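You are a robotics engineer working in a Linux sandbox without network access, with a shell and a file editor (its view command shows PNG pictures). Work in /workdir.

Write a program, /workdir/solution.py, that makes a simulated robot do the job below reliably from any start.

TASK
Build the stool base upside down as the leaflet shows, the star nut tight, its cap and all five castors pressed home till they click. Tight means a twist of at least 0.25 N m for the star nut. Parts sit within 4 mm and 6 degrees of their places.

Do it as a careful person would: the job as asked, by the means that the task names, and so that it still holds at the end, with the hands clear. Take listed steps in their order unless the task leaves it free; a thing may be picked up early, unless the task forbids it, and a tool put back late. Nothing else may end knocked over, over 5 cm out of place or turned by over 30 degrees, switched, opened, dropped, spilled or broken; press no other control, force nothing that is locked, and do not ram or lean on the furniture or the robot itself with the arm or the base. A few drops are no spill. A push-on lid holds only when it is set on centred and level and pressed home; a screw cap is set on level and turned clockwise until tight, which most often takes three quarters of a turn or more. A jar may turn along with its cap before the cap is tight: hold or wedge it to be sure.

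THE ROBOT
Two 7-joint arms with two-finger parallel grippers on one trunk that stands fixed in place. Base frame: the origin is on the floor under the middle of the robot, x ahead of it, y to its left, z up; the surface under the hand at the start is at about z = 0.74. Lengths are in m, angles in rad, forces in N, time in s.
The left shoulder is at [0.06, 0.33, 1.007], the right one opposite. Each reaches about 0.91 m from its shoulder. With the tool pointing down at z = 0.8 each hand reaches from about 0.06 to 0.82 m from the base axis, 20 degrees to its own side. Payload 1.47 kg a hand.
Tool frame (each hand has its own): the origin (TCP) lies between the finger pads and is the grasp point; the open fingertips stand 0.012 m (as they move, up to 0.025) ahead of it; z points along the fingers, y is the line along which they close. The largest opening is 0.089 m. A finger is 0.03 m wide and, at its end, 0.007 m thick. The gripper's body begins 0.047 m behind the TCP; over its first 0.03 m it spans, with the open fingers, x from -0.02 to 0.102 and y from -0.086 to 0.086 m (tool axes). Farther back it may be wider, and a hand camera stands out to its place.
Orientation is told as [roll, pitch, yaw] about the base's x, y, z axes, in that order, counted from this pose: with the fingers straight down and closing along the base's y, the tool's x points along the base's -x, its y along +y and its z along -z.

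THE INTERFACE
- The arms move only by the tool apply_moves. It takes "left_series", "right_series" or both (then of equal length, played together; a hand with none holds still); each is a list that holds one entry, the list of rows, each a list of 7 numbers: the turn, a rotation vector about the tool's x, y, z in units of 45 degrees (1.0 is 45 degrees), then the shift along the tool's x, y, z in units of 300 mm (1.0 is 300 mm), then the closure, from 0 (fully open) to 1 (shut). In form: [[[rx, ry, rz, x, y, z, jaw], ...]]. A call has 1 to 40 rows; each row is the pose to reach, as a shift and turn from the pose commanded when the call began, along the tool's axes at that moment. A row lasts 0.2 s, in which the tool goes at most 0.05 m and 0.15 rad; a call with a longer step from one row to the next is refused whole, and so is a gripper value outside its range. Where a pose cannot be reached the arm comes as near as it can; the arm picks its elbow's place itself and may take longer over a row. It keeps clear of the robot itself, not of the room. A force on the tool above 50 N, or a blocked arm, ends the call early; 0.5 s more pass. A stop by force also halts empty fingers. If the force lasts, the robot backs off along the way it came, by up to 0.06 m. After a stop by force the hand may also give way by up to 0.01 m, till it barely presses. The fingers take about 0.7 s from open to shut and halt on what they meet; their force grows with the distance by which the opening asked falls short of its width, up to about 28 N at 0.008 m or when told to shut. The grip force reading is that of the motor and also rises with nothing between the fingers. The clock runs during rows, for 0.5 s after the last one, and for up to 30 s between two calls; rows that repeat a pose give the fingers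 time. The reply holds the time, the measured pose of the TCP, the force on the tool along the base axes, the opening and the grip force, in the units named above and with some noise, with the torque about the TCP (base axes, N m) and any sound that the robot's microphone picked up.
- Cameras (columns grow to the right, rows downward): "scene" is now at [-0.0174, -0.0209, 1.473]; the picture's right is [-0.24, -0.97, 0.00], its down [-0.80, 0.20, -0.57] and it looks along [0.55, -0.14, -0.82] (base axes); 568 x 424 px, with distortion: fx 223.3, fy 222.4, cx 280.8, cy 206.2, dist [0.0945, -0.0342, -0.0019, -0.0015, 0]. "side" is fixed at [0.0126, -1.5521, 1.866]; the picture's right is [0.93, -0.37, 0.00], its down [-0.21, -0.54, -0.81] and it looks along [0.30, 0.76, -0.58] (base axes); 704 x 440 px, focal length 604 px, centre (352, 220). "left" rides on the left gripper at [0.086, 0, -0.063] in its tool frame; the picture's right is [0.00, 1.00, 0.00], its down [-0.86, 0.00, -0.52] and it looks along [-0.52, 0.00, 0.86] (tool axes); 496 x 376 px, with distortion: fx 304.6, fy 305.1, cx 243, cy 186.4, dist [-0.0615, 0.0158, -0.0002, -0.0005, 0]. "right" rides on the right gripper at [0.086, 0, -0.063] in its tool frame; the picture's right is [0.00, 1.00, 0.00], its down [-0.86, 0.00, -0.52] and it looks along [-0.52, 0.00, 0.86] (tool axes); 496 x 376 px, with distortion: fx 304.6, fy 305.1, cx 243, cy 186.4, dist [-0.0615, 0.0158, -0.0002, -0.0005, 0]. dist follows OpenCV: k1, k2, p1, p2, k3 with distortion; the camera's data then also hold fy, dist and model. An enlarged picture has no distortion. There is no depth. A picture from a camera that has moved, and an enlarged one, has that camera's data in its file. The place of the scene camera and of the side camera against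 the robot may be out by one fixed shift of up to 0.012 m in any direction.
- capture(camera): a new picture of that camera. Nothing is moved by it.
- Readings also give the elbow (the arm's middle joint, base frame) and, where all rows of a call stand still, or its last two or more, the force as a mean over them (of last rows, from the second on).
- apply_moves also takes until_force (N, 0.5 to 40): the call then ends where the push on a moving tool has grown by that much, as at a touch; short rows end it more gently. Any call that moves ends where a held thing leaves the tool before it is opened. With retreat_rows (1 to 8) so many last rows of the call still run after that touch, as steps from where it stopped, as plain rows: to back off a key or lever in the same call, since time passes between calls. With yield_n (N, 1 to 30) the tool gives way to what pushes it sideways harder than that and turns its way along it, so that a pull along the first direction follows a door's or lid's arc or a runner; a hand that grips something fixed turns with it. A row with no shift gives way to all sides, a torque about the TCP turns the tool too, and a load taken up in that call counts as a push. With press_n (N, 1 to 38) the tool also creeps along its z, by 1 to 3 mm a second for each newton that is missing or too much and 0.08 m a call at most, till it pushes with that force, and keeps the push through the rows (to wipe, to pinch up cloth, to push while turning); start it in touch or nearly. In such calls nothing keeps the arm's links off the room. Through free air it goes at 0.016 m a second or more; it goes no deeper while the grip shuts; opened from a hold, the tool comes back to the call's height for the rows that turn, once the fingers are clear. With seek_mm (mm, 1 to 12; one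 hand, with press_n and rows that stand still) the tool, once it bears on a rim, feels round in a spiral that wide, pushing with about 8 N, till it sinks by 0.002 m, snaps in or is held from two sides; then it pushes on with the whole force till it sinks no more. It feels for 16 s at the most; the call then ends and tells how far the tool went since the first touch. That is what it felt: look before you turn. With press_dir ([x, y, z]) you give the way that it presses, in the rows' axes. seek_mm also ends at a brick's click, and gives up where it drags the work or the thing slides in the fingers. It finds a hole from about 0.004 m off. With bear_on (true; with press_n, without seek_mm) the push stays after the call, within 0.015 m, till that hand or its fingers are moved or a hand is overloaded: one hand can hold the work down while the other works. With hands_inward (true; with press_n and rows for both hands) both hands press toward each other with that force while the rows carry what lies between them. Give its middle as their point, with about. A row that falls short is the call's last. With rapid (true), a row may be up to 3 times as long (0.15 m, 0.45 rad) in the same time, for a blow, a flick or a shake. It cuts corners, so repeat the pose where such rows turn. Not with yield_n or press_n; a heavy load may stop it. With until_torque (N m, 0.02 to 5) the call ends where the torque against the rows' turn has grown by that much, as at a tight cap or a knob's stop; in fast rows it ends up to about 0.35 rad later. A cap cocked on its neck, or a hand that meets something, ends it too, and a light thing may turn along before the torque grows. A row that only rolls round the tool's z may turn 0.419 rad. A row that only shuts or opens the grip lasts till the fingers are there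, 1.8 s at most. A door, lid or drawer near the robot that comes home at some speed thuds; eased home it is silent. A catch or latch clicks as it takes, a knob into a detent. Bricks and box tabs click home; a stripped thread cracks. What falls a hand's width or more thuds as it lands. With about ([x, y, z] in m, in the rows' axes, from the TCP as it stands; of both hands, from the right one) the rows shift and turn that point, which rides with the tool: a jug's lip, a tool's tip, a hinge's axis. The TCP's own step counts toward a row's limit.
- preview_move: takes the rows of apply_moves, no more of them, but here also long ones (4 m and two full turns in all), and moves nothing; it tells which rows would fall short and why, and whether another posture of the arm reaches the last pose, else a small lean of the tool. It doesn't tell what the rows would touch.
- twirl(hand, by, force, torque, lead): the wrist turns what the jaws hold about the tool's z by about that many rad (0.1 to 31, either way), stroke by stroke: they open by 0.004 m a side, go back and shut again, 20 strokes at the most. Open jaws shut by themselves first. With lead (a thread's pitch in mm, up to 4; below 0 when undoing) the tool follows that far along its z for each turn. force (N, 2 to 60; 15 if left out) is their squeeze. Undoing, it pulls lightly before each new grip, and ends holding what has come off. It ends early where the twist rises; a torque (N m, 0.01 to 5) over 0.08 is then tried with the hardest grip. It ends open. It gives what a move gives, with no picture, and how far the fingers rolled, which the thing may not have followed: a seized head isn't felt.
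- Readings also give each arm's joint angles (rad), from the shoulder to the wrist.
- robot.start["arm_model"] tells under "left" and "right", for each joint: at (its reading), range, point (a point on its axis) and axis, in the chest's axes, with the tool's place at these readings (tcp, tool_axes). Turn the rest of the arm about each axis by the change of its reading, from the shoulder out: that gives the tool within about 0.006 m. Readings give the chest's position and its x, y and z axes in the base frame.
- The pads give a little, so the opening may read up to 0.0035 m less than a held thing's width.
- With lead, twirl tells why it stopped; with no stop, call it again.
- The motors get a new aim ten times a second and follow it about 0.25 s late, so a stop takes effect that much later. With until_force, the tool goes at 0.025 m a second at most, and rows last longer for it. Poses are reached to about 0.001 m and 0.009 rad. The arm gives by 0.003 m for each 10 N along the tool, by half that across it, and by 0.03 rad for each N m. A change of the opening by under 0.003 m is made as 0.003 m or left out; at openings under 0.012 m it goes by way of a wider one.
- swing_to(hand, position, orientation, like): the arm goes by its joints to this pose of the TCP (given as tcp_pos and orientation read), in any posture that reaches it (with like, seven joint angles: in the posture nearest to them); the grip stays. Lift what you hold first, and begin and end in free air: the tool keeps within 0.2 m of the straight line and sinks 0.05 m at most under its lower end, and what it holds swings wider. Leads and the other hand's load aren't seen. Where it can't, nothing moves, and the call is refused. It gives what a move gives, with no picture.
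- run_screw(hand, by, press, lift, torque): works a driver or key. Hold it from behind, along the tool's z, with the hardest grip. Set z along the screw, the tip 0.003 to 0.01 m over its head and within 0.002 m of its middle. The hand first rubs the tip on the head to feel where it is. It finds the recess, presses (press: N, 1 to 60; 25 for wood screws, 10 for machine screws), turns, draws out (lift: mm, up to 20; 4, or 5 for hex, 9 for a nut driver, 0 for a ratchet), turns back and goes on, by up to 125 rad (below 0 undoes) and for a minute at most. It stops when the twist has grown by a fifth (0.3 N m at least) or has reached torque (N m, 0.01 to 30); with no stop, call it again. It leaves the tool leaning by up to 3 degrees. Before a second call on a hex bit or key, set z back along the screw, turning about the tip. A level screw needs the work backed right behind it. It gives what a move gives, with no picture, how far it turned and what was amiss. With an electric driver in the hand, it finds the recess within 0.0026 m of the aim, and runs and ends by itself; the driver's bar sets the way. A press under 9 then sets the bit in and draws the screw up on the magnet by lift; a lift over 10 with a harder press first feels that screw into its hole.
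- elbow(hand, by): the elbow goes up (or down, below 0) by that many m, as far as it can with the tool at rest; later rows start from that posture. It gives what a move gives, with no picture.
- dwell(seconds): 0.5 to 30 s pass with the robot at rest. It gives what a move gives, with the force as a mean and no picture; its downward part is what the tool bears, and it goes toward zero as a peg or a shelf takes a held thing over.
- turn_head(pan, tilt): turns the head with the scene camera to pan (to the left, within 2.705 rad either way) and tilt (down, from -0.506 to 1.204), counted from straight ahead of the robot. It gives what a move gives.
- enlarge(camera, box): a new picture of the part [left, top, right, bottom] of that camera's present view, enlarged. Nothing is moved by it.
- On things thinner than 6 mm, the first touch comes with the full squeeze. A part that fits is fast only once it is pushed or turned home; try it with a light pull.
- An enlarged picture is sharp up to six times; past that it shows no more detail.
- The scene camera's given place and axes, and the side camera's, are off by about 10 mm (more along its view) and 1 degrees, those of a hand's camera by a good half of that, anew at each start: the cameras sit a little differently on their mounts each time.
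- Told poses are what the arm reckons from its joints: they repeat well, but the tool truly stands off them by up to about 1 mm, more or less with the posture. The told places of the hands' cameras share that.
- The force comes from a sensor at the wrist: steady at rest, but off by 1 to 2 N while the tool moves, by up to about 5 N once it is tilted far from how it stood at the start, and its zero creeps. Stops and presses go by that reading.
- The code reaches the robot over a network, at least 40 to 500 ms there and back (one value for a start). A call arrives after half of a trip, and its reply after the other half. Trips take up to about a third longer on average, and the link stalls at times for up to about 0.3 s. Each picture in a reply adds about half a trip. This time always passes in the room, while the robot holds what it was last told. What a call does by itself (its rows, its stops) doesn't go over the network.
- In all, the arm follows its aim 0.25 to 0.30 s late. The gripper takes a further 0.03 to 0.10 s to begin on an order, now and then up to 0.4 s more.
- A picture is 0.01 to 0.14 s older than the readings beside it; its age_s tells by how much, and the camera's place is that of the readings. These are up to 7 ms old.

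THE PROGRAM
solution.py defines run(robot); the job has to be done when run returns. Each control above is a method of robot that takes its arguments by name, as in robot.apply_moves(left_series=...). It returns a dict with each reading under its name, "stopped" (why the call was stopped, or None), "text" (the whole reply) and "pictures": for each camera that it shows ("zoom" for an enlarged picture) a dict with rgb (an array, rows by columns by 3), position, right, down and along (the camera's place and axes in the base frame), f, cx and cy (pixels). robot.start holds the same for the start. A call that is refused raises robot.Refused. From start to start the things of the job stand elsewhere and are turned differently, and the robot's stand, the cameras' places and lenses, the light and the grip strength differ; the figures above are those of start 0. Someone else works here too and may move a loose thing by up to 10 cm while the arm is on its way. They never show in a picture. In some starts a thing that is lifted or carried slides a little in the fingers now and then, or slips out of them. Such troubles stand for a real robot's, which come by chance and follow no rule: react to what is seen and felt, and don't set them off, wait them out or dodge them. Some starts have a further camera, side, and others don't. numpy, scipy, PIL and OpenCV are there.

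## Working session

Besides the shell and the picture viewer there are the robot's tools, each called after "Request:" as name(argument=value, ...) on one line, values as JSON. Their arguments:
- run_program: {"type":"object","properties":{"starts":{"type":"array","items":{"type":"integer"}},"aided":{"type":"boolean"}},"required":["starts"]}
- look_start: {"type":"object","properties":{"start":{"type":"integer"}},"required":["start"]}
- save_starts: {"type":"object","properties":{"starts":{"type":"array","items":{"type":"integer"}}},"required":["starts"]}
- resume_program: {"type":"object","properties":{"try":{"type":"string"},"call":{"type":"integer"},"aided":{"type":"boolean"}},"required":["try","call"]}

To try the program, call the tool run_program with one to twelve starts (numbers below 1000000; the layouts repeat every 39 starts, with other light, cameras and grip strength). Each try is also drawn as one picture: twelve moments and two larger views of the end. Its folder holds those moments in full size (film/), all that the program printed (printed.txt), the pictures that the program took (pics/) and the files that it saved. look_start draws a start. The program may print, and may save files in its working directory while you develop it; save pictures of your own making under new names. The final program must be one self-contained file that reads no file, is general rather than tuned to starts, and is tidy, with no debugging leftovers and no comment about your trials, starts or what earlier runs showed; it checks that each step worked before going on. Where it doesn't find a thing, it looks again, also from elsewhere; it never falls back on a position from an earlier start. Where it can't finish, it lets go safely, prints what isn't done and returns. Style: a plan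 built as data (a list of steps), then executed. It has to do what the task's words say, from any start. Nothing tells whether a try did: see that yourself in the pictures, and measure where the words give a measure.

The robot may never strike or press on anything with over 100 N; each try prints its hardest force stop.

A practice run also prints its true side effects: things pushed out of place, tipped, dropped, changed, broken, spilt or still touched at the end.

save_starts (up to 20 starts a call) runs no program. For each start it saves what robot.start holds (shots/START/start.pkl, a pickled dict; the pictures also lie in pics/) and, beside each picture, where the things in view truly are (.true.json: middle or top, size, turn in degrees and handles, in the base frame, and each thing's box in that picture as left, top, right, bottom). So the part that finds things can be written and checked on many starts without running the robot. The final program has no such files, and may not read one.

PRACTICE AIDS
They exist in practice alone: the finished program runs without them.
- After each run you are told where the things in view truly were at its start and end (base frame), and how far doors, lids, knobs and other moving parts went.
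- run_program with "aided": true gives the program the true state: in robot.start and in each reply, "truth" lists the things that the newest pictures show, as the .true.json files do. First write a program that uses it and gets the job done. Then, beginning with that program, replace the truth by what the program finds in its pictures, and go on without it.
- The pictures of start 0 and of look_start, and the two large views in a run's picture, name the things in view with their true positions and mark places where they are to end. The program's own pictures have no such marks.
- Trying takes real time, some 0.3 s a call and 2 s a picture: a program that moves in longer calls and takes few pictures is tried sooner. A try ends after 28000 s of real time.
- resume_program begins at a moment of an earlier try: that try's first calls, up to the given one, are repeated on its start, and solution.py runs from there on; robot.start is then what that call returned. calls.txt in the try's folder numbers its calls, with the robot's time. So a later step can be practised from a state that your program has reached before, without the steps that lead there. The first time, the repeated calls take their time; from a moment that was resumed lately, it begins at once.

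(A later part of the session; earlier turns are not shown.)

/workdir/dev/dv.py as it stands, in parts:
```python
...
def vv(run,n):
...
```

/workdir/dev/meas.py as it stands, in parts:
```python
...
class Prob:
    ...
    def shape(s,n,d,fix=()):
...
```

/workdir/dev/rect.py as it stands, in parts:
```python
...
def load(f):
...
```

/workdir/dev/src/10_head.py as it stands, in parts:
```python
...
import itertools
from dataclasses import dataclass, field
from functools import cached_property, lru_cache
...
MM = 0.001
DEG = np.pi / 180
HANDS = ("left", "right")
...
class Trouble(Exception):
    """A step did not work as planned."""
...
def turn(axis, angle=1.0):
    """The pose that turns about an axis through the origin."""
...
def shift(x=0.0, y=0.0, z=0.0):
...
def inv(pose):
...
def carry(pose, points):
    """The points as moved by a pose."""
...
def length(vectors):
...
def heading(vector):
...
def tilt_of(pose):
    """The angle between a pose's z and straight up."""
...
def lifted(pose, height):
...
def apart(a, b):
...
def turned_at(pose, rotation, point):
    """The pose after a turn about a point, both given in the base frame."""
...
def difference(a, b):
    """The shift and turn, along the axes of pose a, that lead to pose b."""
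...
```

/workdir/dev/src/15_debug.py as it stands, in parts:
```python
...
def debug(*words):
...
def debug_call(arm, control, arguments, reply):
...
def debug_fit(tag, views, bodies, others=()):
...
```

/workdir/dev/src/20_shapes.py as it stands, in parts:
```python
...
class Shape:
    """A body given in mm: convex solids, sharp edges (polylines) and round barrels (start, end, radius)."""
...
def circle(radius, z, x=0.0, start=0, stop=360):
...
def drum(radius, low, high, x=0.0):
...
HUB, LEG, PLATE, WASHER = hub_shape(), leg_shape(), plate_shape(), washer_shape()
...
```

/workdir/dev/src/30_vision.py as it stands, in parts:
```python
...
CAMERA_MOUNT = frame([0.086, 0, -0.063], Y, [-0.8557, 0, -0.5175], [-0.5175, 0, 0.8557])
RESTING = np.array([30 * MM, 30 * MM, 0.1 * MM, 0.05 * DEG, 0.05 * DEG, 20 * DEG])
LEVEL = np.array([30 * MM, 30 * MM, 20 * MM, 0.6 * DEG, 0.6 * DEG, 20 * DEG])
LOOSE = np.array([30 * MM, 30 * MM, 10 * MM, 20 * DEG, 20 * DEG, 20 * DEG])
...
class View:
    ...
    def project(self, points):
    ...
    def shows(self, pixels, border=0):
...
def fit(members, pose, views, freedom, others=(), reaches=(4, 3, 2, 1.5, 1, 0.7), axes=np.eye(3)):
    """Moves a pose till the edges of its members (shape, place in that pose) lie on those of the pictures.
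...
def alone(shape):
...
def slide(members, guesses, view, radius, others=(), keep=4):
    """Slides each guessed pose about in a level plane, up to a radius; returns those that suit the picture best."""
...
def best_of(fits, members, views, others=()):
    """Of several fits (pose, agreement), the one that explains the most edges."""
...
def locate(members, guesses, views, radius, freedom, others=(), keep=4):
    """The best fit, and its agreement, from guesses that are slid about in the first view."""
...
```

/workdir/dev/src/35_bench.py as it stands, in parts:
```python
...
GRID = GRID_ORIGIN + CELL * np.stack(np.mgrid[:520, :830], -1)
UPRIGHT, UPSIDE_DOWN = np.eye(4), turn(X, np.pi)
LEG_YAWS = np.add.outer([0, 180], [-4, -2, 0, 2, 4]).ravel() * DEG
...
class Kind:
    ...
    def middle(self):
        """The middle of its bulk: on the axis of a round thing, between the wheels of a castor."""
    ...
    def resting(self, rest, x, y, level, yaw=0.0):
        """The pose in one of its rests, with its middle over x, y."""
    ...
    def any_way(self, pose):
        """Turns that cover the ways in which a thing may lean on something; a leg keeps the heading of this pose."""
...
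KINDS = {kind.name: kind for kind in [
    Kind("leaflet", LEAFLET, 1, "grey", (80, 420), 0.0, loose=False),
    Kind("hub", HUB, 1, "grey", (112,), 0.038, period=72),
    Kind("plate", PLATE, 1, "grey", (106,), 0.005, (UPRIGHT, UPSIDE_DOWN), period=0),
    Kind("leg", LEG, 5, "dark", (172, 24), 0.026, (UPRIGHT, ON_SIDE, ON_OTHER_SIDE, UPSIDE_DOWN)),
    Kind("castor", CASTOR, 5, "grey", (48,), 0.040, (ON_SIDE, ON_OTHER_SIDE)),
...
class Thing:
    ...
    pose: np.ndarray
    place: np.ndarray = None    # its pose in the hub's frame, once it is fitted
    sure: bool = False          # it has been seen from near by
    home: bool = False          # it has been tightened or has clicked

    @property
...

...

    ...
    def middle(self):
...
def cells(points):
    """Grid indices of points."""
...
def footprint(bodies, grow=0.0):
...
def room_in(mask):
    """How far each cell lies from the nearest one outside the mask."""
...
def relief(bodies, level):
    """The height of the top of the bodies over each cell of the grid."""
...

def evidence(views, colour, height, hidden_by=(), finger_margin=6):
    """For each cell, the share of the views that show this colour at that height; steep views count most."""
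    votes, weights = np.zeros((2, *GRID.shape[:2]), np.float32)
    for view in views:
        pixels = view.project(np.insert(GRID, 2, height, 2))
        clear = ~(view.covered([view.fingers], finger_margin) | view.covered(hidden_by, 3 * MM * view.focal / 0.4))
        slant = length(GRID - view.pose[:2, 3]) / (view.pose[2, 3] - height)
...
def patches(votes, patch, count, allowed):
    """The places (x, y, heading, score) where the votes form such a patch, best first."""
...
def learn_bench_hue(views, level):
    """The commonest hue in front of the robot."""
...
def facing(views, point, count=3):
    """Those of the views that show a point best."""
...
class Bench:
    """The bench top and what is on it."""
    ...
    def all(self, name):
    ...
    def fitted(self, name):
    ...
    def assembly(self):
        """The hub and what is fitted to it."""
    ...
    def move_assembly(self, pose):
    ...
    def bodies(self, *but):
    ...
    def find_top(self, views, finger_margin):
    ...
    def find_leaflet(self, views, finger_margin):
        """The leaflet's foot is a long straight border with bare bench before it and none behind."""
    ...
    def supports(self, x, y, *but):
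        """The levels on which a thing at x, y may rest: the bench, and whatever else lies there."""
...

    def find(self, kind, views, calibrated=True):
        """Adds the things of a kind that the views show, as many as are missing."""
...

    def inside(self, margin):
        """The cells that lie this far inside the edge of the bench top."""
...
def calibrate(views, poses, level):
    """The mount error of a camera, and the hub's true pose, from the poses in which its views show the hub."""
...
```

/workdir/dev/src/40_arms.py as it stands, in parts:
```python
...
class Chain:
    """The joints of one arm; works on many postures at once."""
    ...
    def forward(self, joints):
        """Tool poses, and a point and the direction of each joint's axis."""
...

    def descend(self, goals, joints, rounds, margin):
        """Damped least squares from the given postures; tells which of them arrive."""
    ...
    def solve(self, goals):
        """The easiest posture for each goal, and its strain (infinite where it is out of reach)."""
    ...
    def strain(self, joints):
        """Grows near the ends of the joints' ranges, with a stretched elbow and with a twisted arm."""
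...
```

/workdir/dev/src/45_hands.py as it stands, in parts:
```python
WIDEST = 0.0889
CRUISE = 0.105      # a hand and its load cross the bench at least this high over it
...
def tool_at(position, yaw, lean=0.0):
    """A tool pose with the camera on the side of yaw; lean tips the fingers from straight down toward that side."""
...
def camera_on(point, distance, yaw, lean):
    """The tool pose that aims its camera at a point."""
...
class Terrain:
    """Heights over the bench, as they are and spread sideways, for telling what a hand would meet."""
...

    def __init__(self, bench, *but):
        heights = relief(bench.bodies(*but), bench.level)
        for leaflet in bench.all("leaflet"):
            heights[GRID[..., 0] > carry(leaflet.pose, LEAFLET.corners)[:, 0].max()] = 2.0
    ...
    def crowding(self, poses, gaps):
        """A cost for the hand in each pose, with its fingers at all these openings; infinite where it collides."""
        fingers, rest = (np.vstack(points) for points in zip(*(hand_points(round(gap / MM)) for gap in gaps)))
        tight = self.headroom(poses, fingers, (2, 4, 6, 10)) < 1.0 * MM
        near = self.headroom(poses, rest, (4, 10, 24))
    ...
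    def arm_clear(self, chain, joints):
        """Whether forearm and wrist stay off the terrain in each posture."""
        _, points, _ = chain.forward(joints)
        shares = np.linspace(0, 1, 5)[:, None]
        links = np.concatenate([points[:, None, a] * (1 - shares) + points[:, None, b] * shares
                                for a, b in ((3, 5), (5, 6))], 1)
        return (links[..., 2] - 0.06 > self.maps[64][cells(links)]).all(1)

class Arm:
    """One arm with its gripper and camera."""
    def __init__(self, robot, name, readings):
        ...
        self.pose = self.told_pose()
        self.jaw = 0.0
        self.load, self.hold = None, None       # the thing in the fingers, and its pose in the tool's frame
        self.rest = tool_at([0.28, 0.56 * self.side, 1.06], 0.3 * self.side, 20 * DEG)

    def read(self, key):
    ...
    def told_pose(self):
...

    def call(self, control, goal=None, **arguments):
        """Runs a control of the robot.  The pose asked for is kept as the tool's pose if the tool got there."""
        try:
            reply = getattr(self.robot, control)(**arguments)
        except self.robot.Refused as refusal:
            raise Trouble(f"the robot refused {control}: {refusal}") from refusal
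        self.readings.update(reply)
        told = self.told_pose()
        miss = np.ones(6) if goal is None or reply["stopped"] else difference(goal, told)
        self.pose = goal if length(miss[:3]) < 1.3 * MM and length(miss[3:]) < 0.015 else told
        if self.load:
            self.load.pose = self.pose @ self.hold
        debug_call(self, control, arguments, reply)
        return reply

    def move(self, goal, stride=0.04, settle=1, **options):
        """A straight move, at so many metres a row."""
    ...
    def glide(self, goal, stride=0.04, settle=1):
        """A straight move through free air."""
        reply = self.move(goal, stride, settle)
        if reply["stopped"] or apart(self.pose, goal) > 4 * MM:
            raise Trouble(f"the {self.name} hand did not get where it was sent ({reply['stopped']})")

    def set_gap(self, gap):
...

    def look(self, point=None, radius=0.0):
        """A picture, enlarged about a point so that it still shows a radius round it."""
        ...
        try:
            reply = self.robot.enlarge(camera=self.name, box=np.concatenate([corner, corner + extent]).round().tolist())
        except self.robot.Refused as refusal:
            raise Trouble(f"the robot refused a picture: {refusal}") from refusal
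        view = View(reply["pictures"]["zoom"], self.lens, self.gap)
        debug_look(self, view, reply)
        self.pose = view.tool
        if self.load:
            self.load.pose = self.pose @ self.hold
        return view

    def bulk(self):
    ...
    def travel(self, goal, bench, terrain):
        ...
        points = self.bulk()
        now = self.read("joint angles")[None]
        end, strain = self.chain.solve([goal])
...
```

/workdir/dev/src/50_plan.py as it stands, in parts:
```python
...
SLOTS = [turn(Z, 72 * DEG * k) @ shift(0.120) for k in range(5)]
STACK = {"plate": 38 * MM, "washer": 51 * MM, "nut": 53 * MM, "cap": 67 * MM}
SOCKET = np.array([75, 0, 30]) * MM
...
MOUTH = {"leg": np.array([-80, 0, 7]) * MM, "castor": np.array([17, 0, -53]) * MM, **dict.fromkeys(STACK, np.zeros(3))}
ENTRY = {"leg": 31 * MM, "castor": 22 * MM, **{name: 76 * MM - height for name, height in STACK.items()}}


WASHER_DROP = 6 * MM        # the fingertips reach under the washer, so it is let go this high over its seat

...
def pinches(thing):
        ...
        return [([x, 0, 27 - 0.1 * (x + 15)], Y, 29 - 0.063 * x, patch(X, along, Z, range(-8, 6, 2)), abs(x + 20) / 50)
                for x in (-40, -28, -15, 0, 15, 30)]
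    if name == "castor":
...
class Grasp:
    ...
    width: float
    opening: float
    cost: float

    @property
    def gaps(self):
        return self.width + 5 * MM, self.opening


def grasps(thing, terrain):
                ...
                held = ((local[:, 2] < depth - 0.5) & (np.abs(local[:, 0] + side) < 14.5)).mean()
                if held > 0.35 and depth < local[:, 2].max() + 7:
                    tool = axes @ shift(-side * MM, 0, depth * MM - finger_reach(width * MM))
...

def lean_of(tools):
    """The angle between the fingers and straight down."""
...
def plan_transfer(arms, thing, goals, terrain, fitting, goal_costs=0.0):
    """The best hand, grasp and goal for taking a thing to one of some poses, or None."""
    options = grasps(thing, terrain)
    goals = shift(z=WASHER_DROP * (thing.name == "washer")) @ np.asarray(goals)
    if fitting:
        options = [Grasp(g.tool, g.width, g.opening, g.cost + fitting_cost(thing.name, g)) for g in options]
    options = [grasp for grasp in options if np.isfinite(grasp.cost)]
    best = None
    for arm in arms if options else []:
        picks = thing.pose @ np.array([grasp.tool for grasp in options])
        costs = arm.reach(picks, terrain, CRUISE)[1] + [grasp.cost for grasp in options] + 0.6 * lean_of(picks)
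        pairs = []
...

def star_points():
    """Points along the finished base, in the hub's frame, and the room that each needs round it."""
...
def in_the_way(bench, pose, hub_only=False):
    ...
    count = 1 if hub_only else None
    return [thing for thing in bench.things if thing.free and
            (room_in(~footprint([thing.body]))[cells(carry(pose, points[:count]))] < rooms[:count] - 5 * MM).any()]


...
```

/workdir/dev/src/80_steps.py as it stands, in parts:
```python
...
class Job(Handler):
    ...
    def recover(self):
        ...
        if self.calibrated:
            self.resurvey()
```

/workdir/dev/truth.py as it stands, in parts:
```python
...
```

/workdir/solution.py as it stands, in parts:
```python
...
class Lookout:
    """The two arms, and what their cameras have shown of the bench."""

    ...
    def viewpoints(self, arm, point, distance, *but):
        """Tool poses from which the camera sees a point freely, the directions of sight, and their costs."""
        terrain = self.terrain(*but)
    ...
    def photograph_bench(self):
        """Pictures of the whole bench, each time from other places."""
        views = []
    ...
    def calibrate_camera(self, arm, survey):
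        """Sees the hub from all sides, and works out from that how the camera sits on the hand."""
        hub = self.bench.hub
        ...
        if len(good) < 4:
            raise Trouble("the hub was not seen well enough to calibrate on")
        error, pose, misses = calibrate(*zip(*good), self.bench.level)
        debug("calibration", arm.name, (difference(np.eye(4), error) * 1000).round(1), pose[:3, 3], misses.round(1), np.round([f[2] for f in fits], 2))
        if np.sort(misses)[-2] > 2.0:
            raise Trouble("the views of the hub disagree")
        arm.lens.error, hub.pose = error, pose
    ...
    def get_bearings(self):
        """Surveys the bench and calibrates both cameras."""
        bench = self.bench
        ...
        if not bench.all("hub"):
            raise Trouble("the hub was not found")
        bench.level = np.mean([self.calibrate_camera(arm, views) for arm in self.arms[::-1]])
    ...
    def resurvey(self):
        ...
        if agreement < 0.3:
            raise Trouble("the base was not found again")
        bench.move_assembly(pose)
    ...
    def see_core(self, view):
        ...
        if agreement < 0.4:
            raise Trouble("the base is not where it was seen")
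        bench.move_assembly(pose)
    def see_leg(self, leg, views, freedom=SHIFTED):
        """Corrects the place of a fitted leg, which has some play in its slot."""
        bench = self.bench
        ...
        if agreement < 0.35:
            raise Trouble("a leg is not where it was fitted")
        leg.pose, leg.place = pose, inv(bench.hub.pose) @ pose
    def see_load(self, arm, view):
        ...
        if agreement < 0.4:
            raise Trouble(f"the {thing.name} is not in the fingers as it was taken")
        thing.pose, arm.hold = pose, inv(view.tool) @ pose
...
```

View /workdir/dev/m.png

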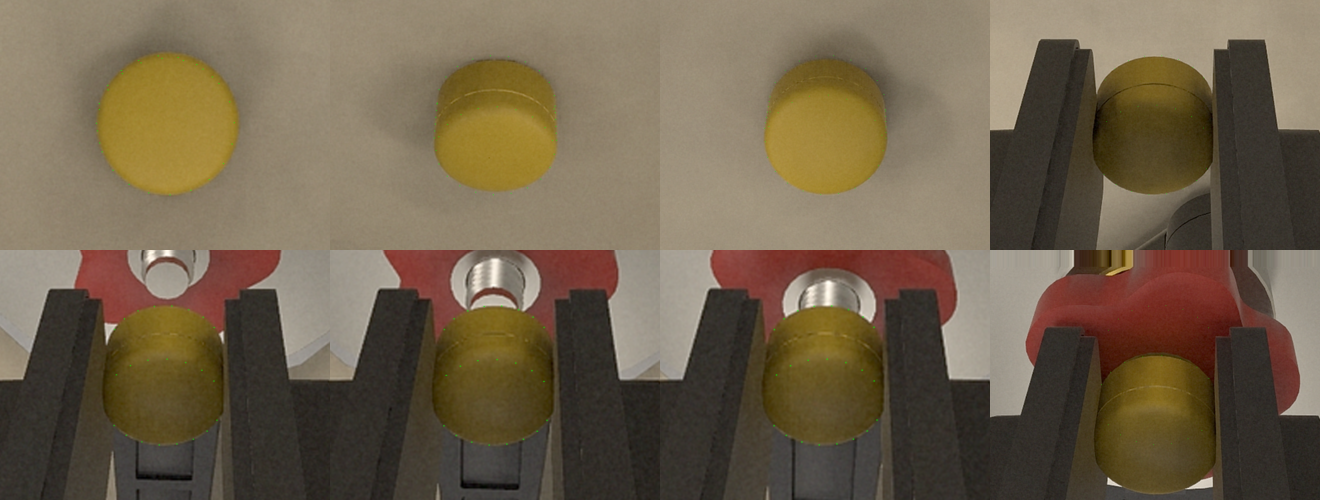

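```bash
cd /workdir/dev; cat > t.py <<'E'
from dv import *
run='/workdir/runs/013_start8'
data=[]
for f in sorted(glob.glob(run+'/f03[5-7]*')):
    z=pickle.load(open(f,'rb'))
    b=[p for a,p in z['bodies'] if a=='cap']
    if b: data.append((vv(run,z['view']),b[0]))
for r,zt,zm in [(8.6,11.5,None),(8.6,11.5,6),(8.6,11.5,6.5),(8.6,11.5,7),(8.5,11.3,6.5),(8.7,11,6.5),(8.3,11.6,6.5)]:
    lines=[circle(r,zt),circle(9,0.1),circle(5,0)]+([circle(9,zm)] if zm else [])
    S=Shape([drum(9,0,10)+drum(8,11,12)],lines,[((0,0,0),(0,0,11),9)],spacing=1.5)
    out=[]
    for v,p in data:
        q=shift(*p[:3,3])
        q,a=fit(alone(S),q,[v],np.array([4*MM,4*MM,1.5*MM,.2*DEG,.2*DEG,.2*DEG]))
        out.append((a,(q[2,3]-p[2,3])*1000))
    print(r,zt,zm,np.round(out,2).T.tolist())
# far legs
from truth import things
st=pickle.load(open('/workdir/shots/0/start.pkl','rb'))
print([ (k) for k in things(3)[0]])
for s in range(39):
    st=pickle.load(open(f'/workdir/shots/{s}/start.pkl','rb'))
    ch=[Chain(st,h) for h in HANDS]
    for t in things(s):
        if t['name']!='base leg' or t['centre'][0]<0.72: continue
        yaw=t['turn_deg']*DEG if 'turn_deg' in t else t['turn']*DEG
        res=[]
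        for roll in (0,12,24):
            goals=[shift(t['centre'][0],t['centre'][1],0.74)@turn(Z,yaw)@shift(x,0,0.022)@turn(X,sg*roll*DEG)@tool_at([0,0,0.017],cam,lean*DEG) for x in (-0.04,-0.015,0.03) for sg in (1,-1) for cam in (0,np.pi) for lean in (0,15,30,-15,-30)]
            goals=np.array(goals);best=np.inf
            for c in ch:
                j,sn=c.solve(goals);ab,ar=c.descend(shift(z=0.105)@goals,j,10,0.08);sn=np.where(ar,np.maximum(sn,c.strain(ab)),np.inf);best=min(best,sn.min())
            res.append(round(best,1))
        if res[0]>0.5: print(s,np.round(t['centre'][:2],3),round(yaw/DEG),res)
E
python3 t.py
```

```text
8.6 11.5 None [[0.87, 0.66, 0.73, 0.73, 0.62, 0.64, 0.6, 0.35], [4.01, -1.14, -0.12, -0.27, -0.33, -0.11, -0.1, 0.04]]
8.6 11.5 6 [[0.86, 0.6, 0.63, 0.64, 0.48, 0.51, 0.55, 0.29], [3.94, -1.22, -0.04, -0.42, -0.34, -0.02, -0.11, 0.05]]
8.6 11.5 6.5 [[0.86, 0.66, 0.65, 0.72, 0.49, 0.5, 0.54, 0.3], [3.73, -1.18, -0.11, -0.33, -0.33, -0.06, -0.14, 0.17]]
8.6 11.5 7 [[0.85, 0.67, 0.67, 0.71, 0.49, 0.51, 0.54, 0.31], [3.53, -1.08, -0.09, -0.32, -0.31, -0.07, -0.08, -0.31]]
8.5 11.3 6.5 [[0.83, 0.7, 0.66, 0.73, 0.5, 0.51, 0.54, 0.3], [4.16, -0.69, 0.35, 0.54, 0.39, 0.62, 0.58, 0.3]]
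8.7 11 6.5 [[0.87, 0.74, 0.7, 0.7, 0.5, 0.49, 0.53, 0.3], [3.28, -0.71, -0.14, 0.75, 0.63, 0.78, 0.81, -0.47]]
8.3 11.6 6.5 [[0.71, 0.67, 0.61, 0.69, 0.54, 0.49, 0.52, 0.35], [4.08, -0.65, 0.23, 0.41, 0.34, 0.58, 0.41, 0.5]]
['name', 'centre', 'size', 'yaw', 'tilt', 'foot_top_z', 'box']Traceback (most recent call last):
  File "/workdir/dev/t.py", line 26, in <module>
    yaw=t['turn_deg']*DEG if 'turn_deg' in t else t['turn']*DEG
                                                  ~^^^^^^^^
KeyError: 'turn'
```

```bash
cd /workdir/dev; python3 - <<'E'
s=open('t.py').read()
s="from dv import *\n"+s[s.index('# far legs'):].replace("t['turn_deg']*DEG if 'turn_deg' in t else t['turn']*DEG","t['yaw']*DEG").replace("print([ (k) for k in things(3)[0]])","print([t for t in things(3) if t['name']=='base leg'][0])")
open('t.py','w').write(s)
E
python3 t.py
```

```text
{'name': 'base leg', 'centre': [0.372, 0.35, 0.759], 'size': [0.178, 0.032, 0.038], 'yaw': -93.0, 'tilt': 0, 'foot_top_z': [0.74, 0.778], 'box': [184, 240, 199, 263]}
3 [0.849 0.425] 84 [inf, inf, np.float64(0.0)]
6 [0.876 0.291] 97 [inf, inf, np.float64(0.3)]
9 [0.795 0.294] 95 [inf, np.float64(0.0), np.float64(0.0)]
17 [0.791 0.25 ] -99 [inf, np.float64(0.0), np.float64(0.0)]
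25 [0.823 0.311] 75 [inf, np.float64(0.0), np.float64(0.0)]
```

```bash
cd /workdir/dev; cp -r src src_old1; python3 - <<'E'
import re
def sub(f,a,b,n=1):
    s=open(f).read(); assert s.count(a)>=1,(f,a); s=s.replace(a,b) if n==0 else s.replace(a,b,n); open(f,'w').write(s)

# ---- bench
f='src/35_bench.py'
sub(f,'''    place: np.ndarray = None    # its pose in the hub's frame, once it is fitted
    sure: bool = False          # it has been seen from near by
    home: bool = False          # it has been tightened or has clicked
''','''    score: float = np.inf       # how well it matched the pictures of the whole bench
    sure: bool = False          # its pose is known well enough to take hold of it
    place: np.ndarray = None    # its pose in the hub's frame, once it is fitted
    home: bool = False          # it is all the way down, tight or clicked
''')
sub(f,'''def evidence(views, colour, height, hidden_by=(), finger_margin=6):
    """For each cell, the share of the views that show this colour at that height; steep views count most."""
    votes, weights = np.zeros((2, *GRID.shape[:2]), np.float32)
    for view in views:
        pixels = view.project(np.insert(GRID, 2, height, 2))
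''','''def evidence(views, colour, height, hidden_by=(), finger_margin=6):
    """For each cell, the share of the views that show this colour at its height; steep views count most."""
    votes, weights = np.zeros((2, *GRID.shape[:2]), np.float32)
    for view in views:
        pixels = view.project(np.dstack([GRID, np.broadcast_to(height, votes.shape)]))
''')
s=open(f).read()
a=s.index("    def find(self, kind, views, calibrated=True):"); b=s.index("    def inside(self, margin):")
s=s[:a]+'''    def find(self, kind, views, mirages=(), calibrated=True):
        """Adds the things of a kind that the views show, as many as are missing, but none at these mirages."""
        missing, margin = kind.count - len(self.all(kind.name)), 8 if calibrated else 25
        if missing < 1:
            return
        if kind.name == "leaflet":
            self.things += self.find_leaflet(views, margin)
            return
        known = [thing for thing in self.things if thing.kind.colour != "wood" or kind.colour == "wood"]
        bright = kind.colour in ("red", "yellow")
        heights = relief([thing.body for thing in self.assembly() if bright], self.level) + kind.patch_height
        hidden_by = [thing.body for thing in known if not bright or thing.kind.colour == kind.colour]
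        votes = evidence(views, kind.colour, heights, hidden_by, margin)
        allowed = self.inside(0.004) & ~footprint([thing.body for thing in mirages if thing.kind is kind])
        found = []
        for x, y, yaw, score in patches(votes, kind.patch, missing + 2 * kind.loose, allowed):
            if not kind.loose:
                found.append(Thing(kind, kind.resting(UPRIGHT, x, y, self.level, yaw), score))
                continue
            yaws = yaw + LEG_YAWS if kind.name == "leg" else None
            near = facing(views, np.array([x, y, heights[cells([x, y])]]), 3 if calibrated else 1)
            pose, agreement = locate(alone(kind.shape), self.guesses(kind, x, y, yaws=yaws), near,
                                     0.012 if calibrated else 0.04, RESTING if calibrated else LEVEL,
                                     [thing.body for thing in known])
            score += agreement * (3 if kind.name == "hub" else 1) - 0.25
            found.append(Thing(kind, pose, score, sure=kind.name == "leg" and agreement > 0.55 and score > 1.0))
            debug("found", kind.name, found[-1].middle.round(4), round(score, 2), round(agreement, 2), round(tilt_of(pose) / DEG))
        for thing in sorted(found, key=lambda thing: -thing.score):
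            rivals = [other for other in self.all(kind.name) if length(other.middle - thing.middle) < 0.03]
            if thing.score > 0.4 and not rivals and len(self.all(kind.name)) < kind.count:
                self.things.append(thing)

'''+s[b:]
open(f,'w').write(s)

# ---- arms
f='src/40_arms.py'
sub(f,'''    def descend(self, goals''','''    def links(self, joints):
        """Points along the forearm and the wrist in each posture."""
        _, points, _ = self.forward(joints)
        shares = np.linspace(0, 1, 5)[:, None]
        return np.concatenate([points[:, None, a] * (1 - shares) + points[:, None, b] * shares
                               for a, b in ((3, 5), (5, 6))], 1)

    def descend(self, goals''')
f='src/45_hands.py'
sub(f,'''        _, points, _ = chain.forward(joints)
        shares = np.linspace(0, 1, 5)[:, None]
        links = np.concatenate([points[:, None, a] * (1 - shares) + points[:, None, b] * shares
                                for a, b in ((3, 5), (5, 6))], 1)
''','''        links = chain.links(joints)
''')
sub(f,'''    def __init__(self, bench, *but):
        heights = relief(bench.bodies(*but), bench.level)
''','''    def __init__(self, bench, *but, extra=()):
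        heights = relief([*bench.bodies(*but), *extra], bench.level)
''')
sub(f,"(2, 4, 6, 10)) < 1.0 * MM","(2, 4, 6, 10)) < 0.7 * MM")
sub(f,'''        self.jaw = 0.0
''','''        self.jaw = 0.0
        self.sounds = ""
''')
sub(f,'''    def call(self, control, goal=None, **arguments):
        """Runs a control of the robot.  The pose asked for is kept as the tool's pose if the tool got there."""
        try:
            reply = getattr(self.robot, control)(**arguments)
        except self.robot.Refused as refusal:
            raise Trouble(f"the robot refused {control}: {refusal}") from refusal
        self.readings.update(reply)
        told = self.told_pose()
        miss = np.ones(6) if goal is None or reply["stopped"] else difference(goal, told)
        self.pose = goal if length(miss[:3]) < 1.3 * MM and length(miss[3:]) < 0.015 else told
        if self.load:
            self.load.pose = self.pose @ self.hold
        debug_call(self, control, arguments, reply)
        return reply
''','''    def ask(self, control, **arguments):
        try:
            reply = getattr(self.robot, control)(**arguments)
        except self.robot.Refused as refusal:
            raise Trouble(f"the robot refused {control}: {refusal}") from refusal
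        self.sounds += str(reply.get("heard") or "")
        return reply

    def now_at(self, pose):
        self.pose = pose
        if self.load:
            self.load.pose = pose @ self.hold

    def call(self, control, goal=None, **arguments):
        """Runs a control that moves.  The pose asked for is kept as the tool's pose if the tool got there."""
        reply = self.ask(control, **arguments)
        self.readings.update(reply)
        told = self.told_pose()
        miss = np.ones(6) if goal is None or reply["stopped"] else difference(goal, told)
        self.now_at(goal if length(miss[:3]) < 1.3 * MM and length(miss[3:]) < 0.015 else told)
        debug_call(self, control, arguments, reply)
        if self.load and self.jaw == 1 and self.gap < 5 * MM:
            name, self.load = self.load.name, None
            raise Trouble(f"the {name} slipped out of the fingers")
        return reply
''')
sub(f,'''        reply = self.move(goal, stride, settle)
        if reply["stopped"] or apart(self.pose, goal) > 4 * MM:
            raise Trouble(f"the {self.name} hand did not get where it was sent ({reply['stopped']})")
''','''        for _ in range(2):
            stopped = self.move(goal, stride, settle)["stopped"]
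            if stopped:
                break
            if apart(self.pose, goal) < 4 * MM:
                return
        raise Trouble(f"the {self.name} hand did not get where it was sent ({stopped or 'out of reach'})")
''')
sub(f,'''        try:
            reply = self.robot.enlarge(camera=self.name, box=np.concatenate([corner, corner + extent]).round().tolist())
        except self.robot.Refused as refusal:
            raise Trouble(f"the robot refused a picture: {refusal}") from refusal
''','''        reply = self.ask("enlarge", camera=self.name, box=np.concatenate([corner, corner + extent]).round().tolist())
''')
sub(f,'''        self.pose = view.tool
        if self.load:
            self.load.pose = self.pose @ self.hold
        return view
''','''        self.now_at(view.tool)
        return view
''')
sub(f,'''    def look(self, point=None''','''    @property
    def clicked(self):
        return "click" in self.sounds or "snap" in self.sounds

    def look(self, point=None''')

# ---- plan
f='src/50_plan.py'
sub(f,'"nut": 53 * MM, "cap": 67 * MM}','"nut": 53.5 * MM, "cap": 68.5 * MM}')
sub(f,'''for name, height in STACK.items()}}


WASHER_DROP''','''for name, height in STACK.items()}}
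TURNING_HAND = Shape([drum(112, 0, 420)])       # the space that a hand sweeps as it turns the nut
WASHER_DROP''')
sub(f,"for x in (-40, -28, -15, 0, 15, 30)]","for x in (-40, -28, -15, 0, 15, 30, 42)]")
sub(f,'''    opening: float
    cost: float

    @property
    def gaps(self):
        return self.width + 5 * MM, self.opening
''','''    opening: float
    cost: float
    roll: float = 0.0       # the hand comes turned this far about a leg's length; the leg turns as the fingers close

    @property
    def approach(self):
        return turned_at(self.tool, turn(X, self.roll), [0, 0, 0.022])
''')
sub(f,"if held > 0.35 and depth","if held > (0.2 if thing.name == \"washer\" else 0.35) and depth")
sub(f,'''def lean_of(tools):''','''def rolled(options, leg, terrain):
    """Grasps for a leg that lies too far off for the hand to stand square over it."""
    found = [replace(grasp, opening=grasp.width + 26 * MM, roll=roll * DEG, cost=grasp.cost + abs(roll) / 8)
             for grasp in options for roll in (10, -10, 17, -17, 24, -24)]
    return [grasp for grasp in found
            if np.isfinite(terrain.crowding([leg.pose @ grasp.approach], (grasp.width + 5 * MM, grasp.opening))[0])]


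def lean_of(tools):''')
sub(f,'''    options = grasps(thing, terrain)
    goals = shift(z=WASHER_DROP * (thing.name == "washer")) @ np.asarray(goals)
    if fitting:
        options = [Grasp(g.tool, g.width, g.opening, g.cost + fitting_cost(thing.name, g)) for g in options]
    options = [grasp for grasp in options if np.isfinite(grasp.cost)]
    best = None
    for arm in arms if options else []:
        picks = thing.pose @ np.array([grasp.tool for grasp in options])
''','''    if not len(goals):
        return None
    options = [replace(grasp, cost=grasp.cost + (fitting_cost(thing.name, grasp) if fitting else 0))
               for grasp in grasps(thing, terrain)]
    options = [grasp for grasp in options if np.isfinite(grasp.cost)]
    goals = shift(z=WASHER_DROP * (thing.name == "washer")) @ np.asarray(goals)
    best = best_transfer(arms, thing, options, goals, goal_costs, terrain)
    if best is None and thing.name == "leg":
        return best_transfer(arms, thing, rolled(options, thing, terrain), goals, goal_costs, terrain)
    return best


def best_transfer(arms, thing, options, goals, goal_costs, terrain):
    best = None
    for arm in arms if options else []:
        picks = thing.pose @ np.array([grasp.approach for grasp in options])
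''')
sub(f,'''def star_points():''','''def plan_tightening(bench, arms):
    """The hand that is to turn the nut and the side of its camera; the leg that the other holds, and how."""
    hub, terrain = bench.hub.pose, Terrain(bench)
    holds = []
    for leg in bench.all("leg"):
        around = Terrain(bench, leg, extra=[(TURNING_HAND, hub)])
        holds += [(leg, grasp) for grasp in grasps(leg, around) if grasp.tool[0, 3] > 0.025]
    yaws = np.arange(0, 360, 30) * DEG
    choices = []
    for turner, holder in (arms, arms[::-1]) if holds else []:
        joints, strain = turner.reach([tool_at(hub[:3, 3] + 0.085 * Z, yaw) for yaw in yaws], terrain, 0.05)
        postures, costs = holder.reach([leg.pose @ grasp.tool for leg, grasp in holds], terrain, CRUISE)
        turning = turner.chain.links(joints)[strain.argmin()]
        between = length(holder.chain.links(postures)[:, :, None] - turning).min((1, 2))
        costs += strain.min() + [grasp.cost for _, grasp in holds] + 30 * np.clip(0.26 - between, 0, 1)
        choices.append((costs.min(), turner, yaws[strain.argmin()], *holds[costs.argmin()]))
        debug("tightening", turner.name, costs.min(), between[costs.argmin()], lean_of(choices[-1][-1].tool) / DEG)
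    cost, *choice = min(choices, key=lambda item: item[0], default=(np.inf,))
    if np.isinf(cost):
        raise Trouble("there is no way to hold the base and turn the nut")
    return choice


def star_points():''')
sub(f,'''    return [thing for thing in bench.things if thing.free and
            (room_in(~footprint([thing.body]))[cells(carry(pose, points[:count]))] < rooms[:count] - 5 * MM).any()]
''','''
    def hinders(thing):
        if (room_in(~footprint([thing.body]))[cells(carry(pose, points[:count]))] < rooms[:count] - 5 * MM).any():
            return True
        hemmed_in = not hub_only and thing.name != "leg" and length((thing.middle - pose[:3, 3])[:2]) < 0.22
        return hemmed_in and not grasps(thing, Terrain(Bench(bench.level), extra=finished_base(pose)))

    return [thing for thing in bench.things if thing.free and hinders(thing)]
''')
sub('src/10_head.py',"import dataclass, field","import dataclass, field, replace")
E
cat > src/60_seeing.py <<'E'
# --------------------------------------------------------------------------------------------- seeing

SURVEY = {"left": [(0.42, 0.12), (0.70, 0.12), (0.70, 0.40), (0.42, 0.40)],
          "right": [(0.42, -0.48), (0.70, -0.48), (0.70, -0.18), (0.42, -0.18)]}
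SURVEY_VARIANTS = [(0, 0, 0), (0.03, -0.04, 8 * DEG), (-0.05, 0.04, -8 * DEG)]
STRAIGHT_DOWN = 31 * DEG        # the lean at which a hand's camera looks straight down
IN_FINGERS = np.array([4 * MM, 1 * MM, 1.5 * MM, 1 * DEG, 4 * DEG, 3 * DEG])
SHIFTED = np.array([5 * MM, 5 * MM, 0.3 * MM, 0.05 * DEG, 0.05 * DEG, 3 * DEG])
SEATED = np.array([0.2 * MM, 0.2 * MM, 8 * MM, 0.1 * DEG, 0.1 * DEG, 15 * DEG])
SIDEWAYS = np.array([0.003 * MM, 3 * MM, 2 * MM, 0.02 * DEG, 0.02 * DEG, 0.02 * DEG])


class Lookout:
    """The two arms, and what their cameras have shown of the bench."""

    def __init__(self, robot):
        readings = dict(robot.start)
        self.arms = [Arm(robot, name, readings) for name in HANDS]
        self.bench = Bench(0.74)
        self.calibrated = False
        self.surveys = 0

    def terrain(self, *but, extra=()):
        return Terrain(self.bench, *but, *[arm.load for arm in self.arms], extra=extra)

    def other(self, arm):
        return self.arms[arm is self.arms[0]]

    def nearest_arm(self, thing):
        return min(self.arms, key=lambda arm: length(arm.chain.points[0] - thing.middle))

    def park(self, arm):
        if apart(arm.pose, arm.rest) > 0.02:
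            arm.travel(arm.rest, self.bench, self.terrain())

    def travel(self, arm, goal):
        self.park(self.other(arm))
        arm.travel(goal, self.bench, self.terrain())

    def viewpoints(self, arm, point, distance, *but):
        """Tool poses from which the camera sees a point freely, the directions of sight, and their costs."""
        terrain = self.terrain(*but)
        poses = np.array([camera_on(point, distance, yaw * DEG, lean * DEG)
                          for yaw in range(0, 360, 30) for lean in (45, 31, 15, 0, -15)])
        sights = (poses @ CAMERA_MOUNT)[:, :3, 2]
        joints, costs = arm.reach(poses, terrain, 0.03)
        costs += self.terrain().crowding(shift(z=-0.015) @ poses, [WIDEST]) + 0.8 * length(sights[:, :2])
        rays = point - sights[:, None] * np.linspace(0.015, distance, 30)[:, None]
        costs += 2.0 * (rays[..., 2] < terrain.maps[6][cells(rays)]).any(1)
        return poses, sights, costs + 0.12 * length(joints - arm.read("joint angles"))

    def close_views(self, arm, point, radius, count, *but):
        """Close pictures of a point and a radius round it, from different sides; none if it is out of reach."""
        arm.open_wide()
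        poses, sights, costs = self.viewpoints(arm, point, 0.17 + 0.5 * radius, *but)
        if np.isinf(costs.min()):
            poses, sights, costs = self.viewpoints(arm, point, 0.30, *but)
        views = []
        while len(views) < count and np.isfinite(costs.min()):
            best = costs.argmin()
            self.travel(arm, poses[best])
            views.append(arm.look(point, radius + 0.02))
            costs = costs + 6 * np.clip(0.65 - length(sights - sights[best]), 0, 1)
        return views

    def two_views(self, thing, arm=None):
        return self.close_views(arm or self.nearest_arm(thing), thing.middle, thing.kind.shape.radius, 2, thing)

    def photograph_bench(self):
        """Pictures of the whole bench, each time from other places."""
        views = []
        ahead, aside, lean = SURVEY_VARIANTS[self.surveys % len(SURVEY_VARIANTS)]
        self.surveys += 1
        for arm in self.arms:
            self.park(self.other(arm))
            arm.open_wide()
            for x, y in SURVEY[arm.name]:
                self.travel(arm, camera_on([x + ahead, y + aside, self.bench.level], 0.42, 0.0, STRAIGHT_DOWN + lean))
                views.append(arm.look())
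            if arm.lens.bench_hue is None:
                arm.lens.bench_hue = learn_bench_hue(views[-4:], self.bench.level)
        return views

    def calibrate_camera(self, arm, survey):
        """Sees the hub from all sides, and works out from that how the camera sits on the hand."""
        hub = self.bench.hub
        poses, _, costs = self.viewpoints(arm, hub.middle, 0.21, hub)
        offsets = (poses @ CAMERA_MOUNT)[:, :3, :3].reshape(len(poses), -1)
        views = [view for view in survey if view.lens is arm.lens and view.shows(view.project(hub.middle), 40)]
        novelty = np.full(len(poses), 2.5)
        for _ in range(5):
            best = np.argmin(np.where(costs < 3.5, costs, np.inf) * 0.3 - novelty)
            novelty = np.minimum(novelty, length(offsets - offsets[best]) + length(poses[:, :3, 2] - poses[best, :3, 2]))
            self.travel(arm, poses[best])
            views.append(arm.look(hub.middle, 0.095))
        guesses = [lifted(hub.pose, z * MM) @ turn(Z, yaw * DEG) for z in (-14, -7, 0, 7, 14) for yaw in (-3, 0, 3)]
        fits = [(view, *locate(alone(HUB), guesses, [view], 0.04, LEVEL, keep=2)) for view in views]
        for view, pose, agreement in fits:
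            debug_fit("cal", [view], [(HUB, pose)])
        good = [(view, pose) for view, pose, agreement in fits if agreement > 0.45]
        if len(good) < 4:
            raise Trouble("the hub was not seen well enough to calibrate on")
        error, pose, misses = calibrate(*zip(*good), self.bench.level)
        debug("calibration", arm.name, (difference(np.eye(4), error) * 1000).round(1), pose[:3, 3], misses.round(1), np.round([f[2] for f in fits], 2))
        if np.sort(misses)[-2] > 2.0:
            raise Trouble("the views of the hub disagree")
        arm.lens.error = arm.lens.error @ error
        hub.pose = pose
        return pose[2, 3]

    def get_bearings(self):
        """Surveys the bench and calibrates both cameras."""
        bench = self.bench
        views = self.photograph_bench()
        bench.things = []
        bench.find_top(views, 25)
        for name in ("leaflet", "hub"):
            bench.find(KINDS[name], views, calibrated=False)
        if not bench.all("hub"):
            raise Trouble("the hub was not found")
        bench.level = np.mean([self.calibrate_camera(arm, views) for arm in self.arms[::-1]])
        bench.hub.pose[2, 3], bench.hub.place, bench.hub.sure = bench.level, np.eye(4), True
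        bench.find_top(views, 8)
        self.calibrated = True
        self.take_stock(views)

    def take_stock(self, views):
        """Finds all that is not fitted yet, and looks closer at what matches poorly."""
        bench = self.bench
        bench.things, mirages = bench.assembly(), []
        for _ in range(3):
            for kind in KINDS.values():
                bench.find(kind, views, mirages)
            doubtful = [thing for thing in bench.things if thing.free and not thing.sure and thing.score < 0.75]
            unreal = [thing for thing in doubtful if not self.examine(thing)]
            if not unreal:
                return
            mirages += unreal
            bench.things = [thing for thing in bench.things if thing not in unreal]

    def find_base(self, views):
        """Finds the hub with all that is fitted to it, which may have been moved."""
        bench = self.bench
        members = [(thing.kind.shape, thing.place) for thing in bench.assembly()]
        near = facing(views, bench.hub.middle)
        pose, agreement = fit(members, bench.hub.pose, near, RESTING)
        guesses = [bench.hub.pose @ turn(Z, yaw * DEG) for yaw in range(-60, 61, 2)]
        moved, better = locate(members, guesses, near, 0.11, RESTING)
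        debug("resurvey", (difference(bench.hub.pose, pose) * 1000).round(1), agreement, (difference(bench.hub.pose, moved) * 1000).round(1), better)
        if max(agreement, better) < 0.3:
            raise Trouble("the base was not found again")
        bench.move_assembly(moved if better > agreement + 0.03 else pose)

    def examine(self, thing, arm=None):
        """Looks closely at a loose thing and finds how it lies; tells whether it is there."""
        kind, bench = thing.kind, self.bench
        views = self.two_views(thing, arm)
        if not views:
            return False
        members, others = alone(kind.shape), bench.bodies(thing)
        x, y = thing.middle[:2]
        yaws = heading(thing.pose[:3, 0]) + LEG_YAWS if kind.name == "leg" else None
        pose, agreement = locate(members, bench.guesses(kind, x, y, thing, yaws=yaws), views, 0.015, RESTING, others)
        debug("examine", kind.name, carry(pose, kind.middle), round(tilt_of(pose) / DEG), agreement)
        leaning = [fit(members, start, views, LOOSE, others) for start in (pose, thing.pose)]
        if agreement < 0.62:
            guesses = [kind.resting(way, x, y, level) for way in kind.any_way(pose) for level in bench.supports(x, y, thing)]
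            leaning += [locate(members, guesses, order, 0.022, LOOSE, others, 8) for order in (views, views[::-1])]
        free, better = best_of(leaning, members, views, others)
        rise = np.abs(carry(free, kind.shape.corners) - carry(pose, kind.shape.corners))[:, 2].max()
        debug("   leaning", carry(free, kind.middle), round(tilt_of(free) / DEG), better, rise)
        if better > agreement + 0.05 and rise > 2.5 * MM:
            pose, agreement = free, better
        debug_fit("exam", views, [(kind.shape, pose)], others)
        if agreement > 0.45:
            thing.pose, thing.sure = pose, True
        return agreement > 0.45

    def see_core(self, view):
        """Corrects the pose of the base by its hub, plate and washer; the plate hides how the hub is turned."""
        bench = self.bench
        core = [thing for thing in bench.assembly() if thing.name in ("hub", "plate", "washer")]
        members, others = [(thing.kind.shape, thing.place) for thing in core], bench.bodies(*core)
        freedom = SHIFTED * [1, 1, 1, 1, 1, 0.002 if bench.fitted("plate") else 1]
        pose, agreement = fit(members, bench.hub.pose, [view], freedom, others)
        debug("core", (difference(bench.hub.pose, pose) * 1000).round(2), agreement)
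        debug_fit("base", [view], [(s, pose @ p) for s, p in members], others)
        if agreement < 0.4:
            raise Trouble("the base is not where it was seen")
        bench.move_assembly(pose)

    def see_leg(self, leg, views, freedom=SHIFTED, axes=np.eye(3)):
        """Corrects the place of a fitted leg, which has some play in its slot."""
        bench = self.bench
        pose, agreement = fit(alone(LEG), leg.pose, views, freedom, bench.bodies(leg), (6, 4, 3, 2, 1.5, 1, 0.7), axes)
        debug("leg", (difference(leg.pose, pose) * 1000).round(2), agreement)
        debug_fit("leg", views, [(LEG, pose)], bench.bodies(leg))
        if agreement < 0.35:
            raise Trouble("a leg is not where it was fitted")
        leg.pose, leg.place = pose, inv(bench.hub.pose) @ pose

    def see_socket(self, place, view, side_on):
        """The place of a castor, as corrected by a picture of its socket; side on, it shows no depth."""
        root = carry(self.bench.hub.pose @ place, STEM_ROOT)
        leg = min(self.bench.all("leg"), key=lambda leg: length(carry(leg.pose, SOCKET) - root))
        self.see_leg(leg, [view], SIDEWAYS if side_on else SHIFTED, turn(Z, heading(root - view.pose[:3, 3]))[:3, :3])
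        return shift(*carry(leg.place, SOCKET) - carry(place, STEM_ROOT)) @ place

    def see_seat(self, thing, place, views):
        """Looks for a part on its way into a place; if it is there, it counts as fitted as it stands."""
        kind, bench = thing.kind, self.bench
        mouth = shift(*MOUTH[kind.name])
        members, others = [(kind.shape, inv(mouth))], bench.bodies(thing)
        seat = bench.hub.pose @ place @ mouth
        guesses = [lifted(seat, height) @ turn(Z, yaw) for height in np.arange(0, ENTRY[kind.name], 2.5 * MM)
                   for yaw in ((-2 * DEG, 0, 2 * DEG) if kind.name == "leg" else kind.yaws(UPRIGHT, 9))]
        freedom = SEATED * ([5, 5, 1, 10, 40, 1] if kind.name == "leg" else 1)
        axes = seat[:3, :3]
        starts = [seat, *slide(members, guesses, views[0], 1.5 * MM, others)] if views else [seat]
        pose, agreement = best_of([fit(members, start, views, freedom, others, axes=axes) for start in starts],
                                  members, views, others)
        off = pose[:3, 3] - seat[:3, 3]
        debug("seat", kind.name, (off * 1000).round(2), tilt_of(pose) / DEG, agreement)
        debug_fit("seat", views, [(kind.shape, pose @ inv(mouth))], others)
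        if agreement < 0.42 or length(off[:2]) > 3.5 * MM or not -3 * MM < off[2] < ENTRY[kind.name] - 1 * MM:
            return False
        thing.pose = pose @ inv(mouth)
        thing.place = inv(bench.hub.pose) @ thing.pose
        return True

    def see_load(self, arm, view):
        """Corrects the pose of the load in the fingers; a small thing shows little of how it is tilted."""
        thing, others = arm.load, self.bench.bodies(arm.load)
        members, axes = alone(thing.kind.shape), view.tool[:3, :3]
        size = min(1.0, thing.kind.shape.radius / 0.05) ** 2
        freedom = IN_FINGERS * [1, 1, 1, size, size, size]
        pose, agreement = fit(members, thing.pose, [view], freedom, others, axes=axes)
        if agreement < 0.62:
            slid = [turned_at(shift(*axes @ [x * MM, 0, z * MM]) @ thing.pose, turn(axes[:, 1], angle * DEG), view.tool[:3, 3])
                    for x in (-5, 0, 5) for z in (0, 5, 10) for angle in (-12, 0, 12)]
            pose, agreement = max([(pose, agreement + 0.08)] + [fit(members, start, [view], freedom, others, axes=axes)
                                                                for start in slid], key=lambda item: item[1])
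        debug("load", (difference(view.tool, pose @ inv(arm.hold)) * 1000).round(2), agreement)
        debug_fit("load", [view], [(thing.kind.shape, pose)], others)
        if agreement < 0.4:
            raise Trouble(f"the {thing.name} is not in the fingers as it was taken")
        thing.pose, arm.hold = pose, inv(view.tool) @ pose


E
grep -n "told @ error\|view.told\|def calibrate" src/35_bench.py
```

```text
291:def calibrate(views, poses, level):
303:            miss = carry(inv(view.told @ error) @ hub, marks) - points
```

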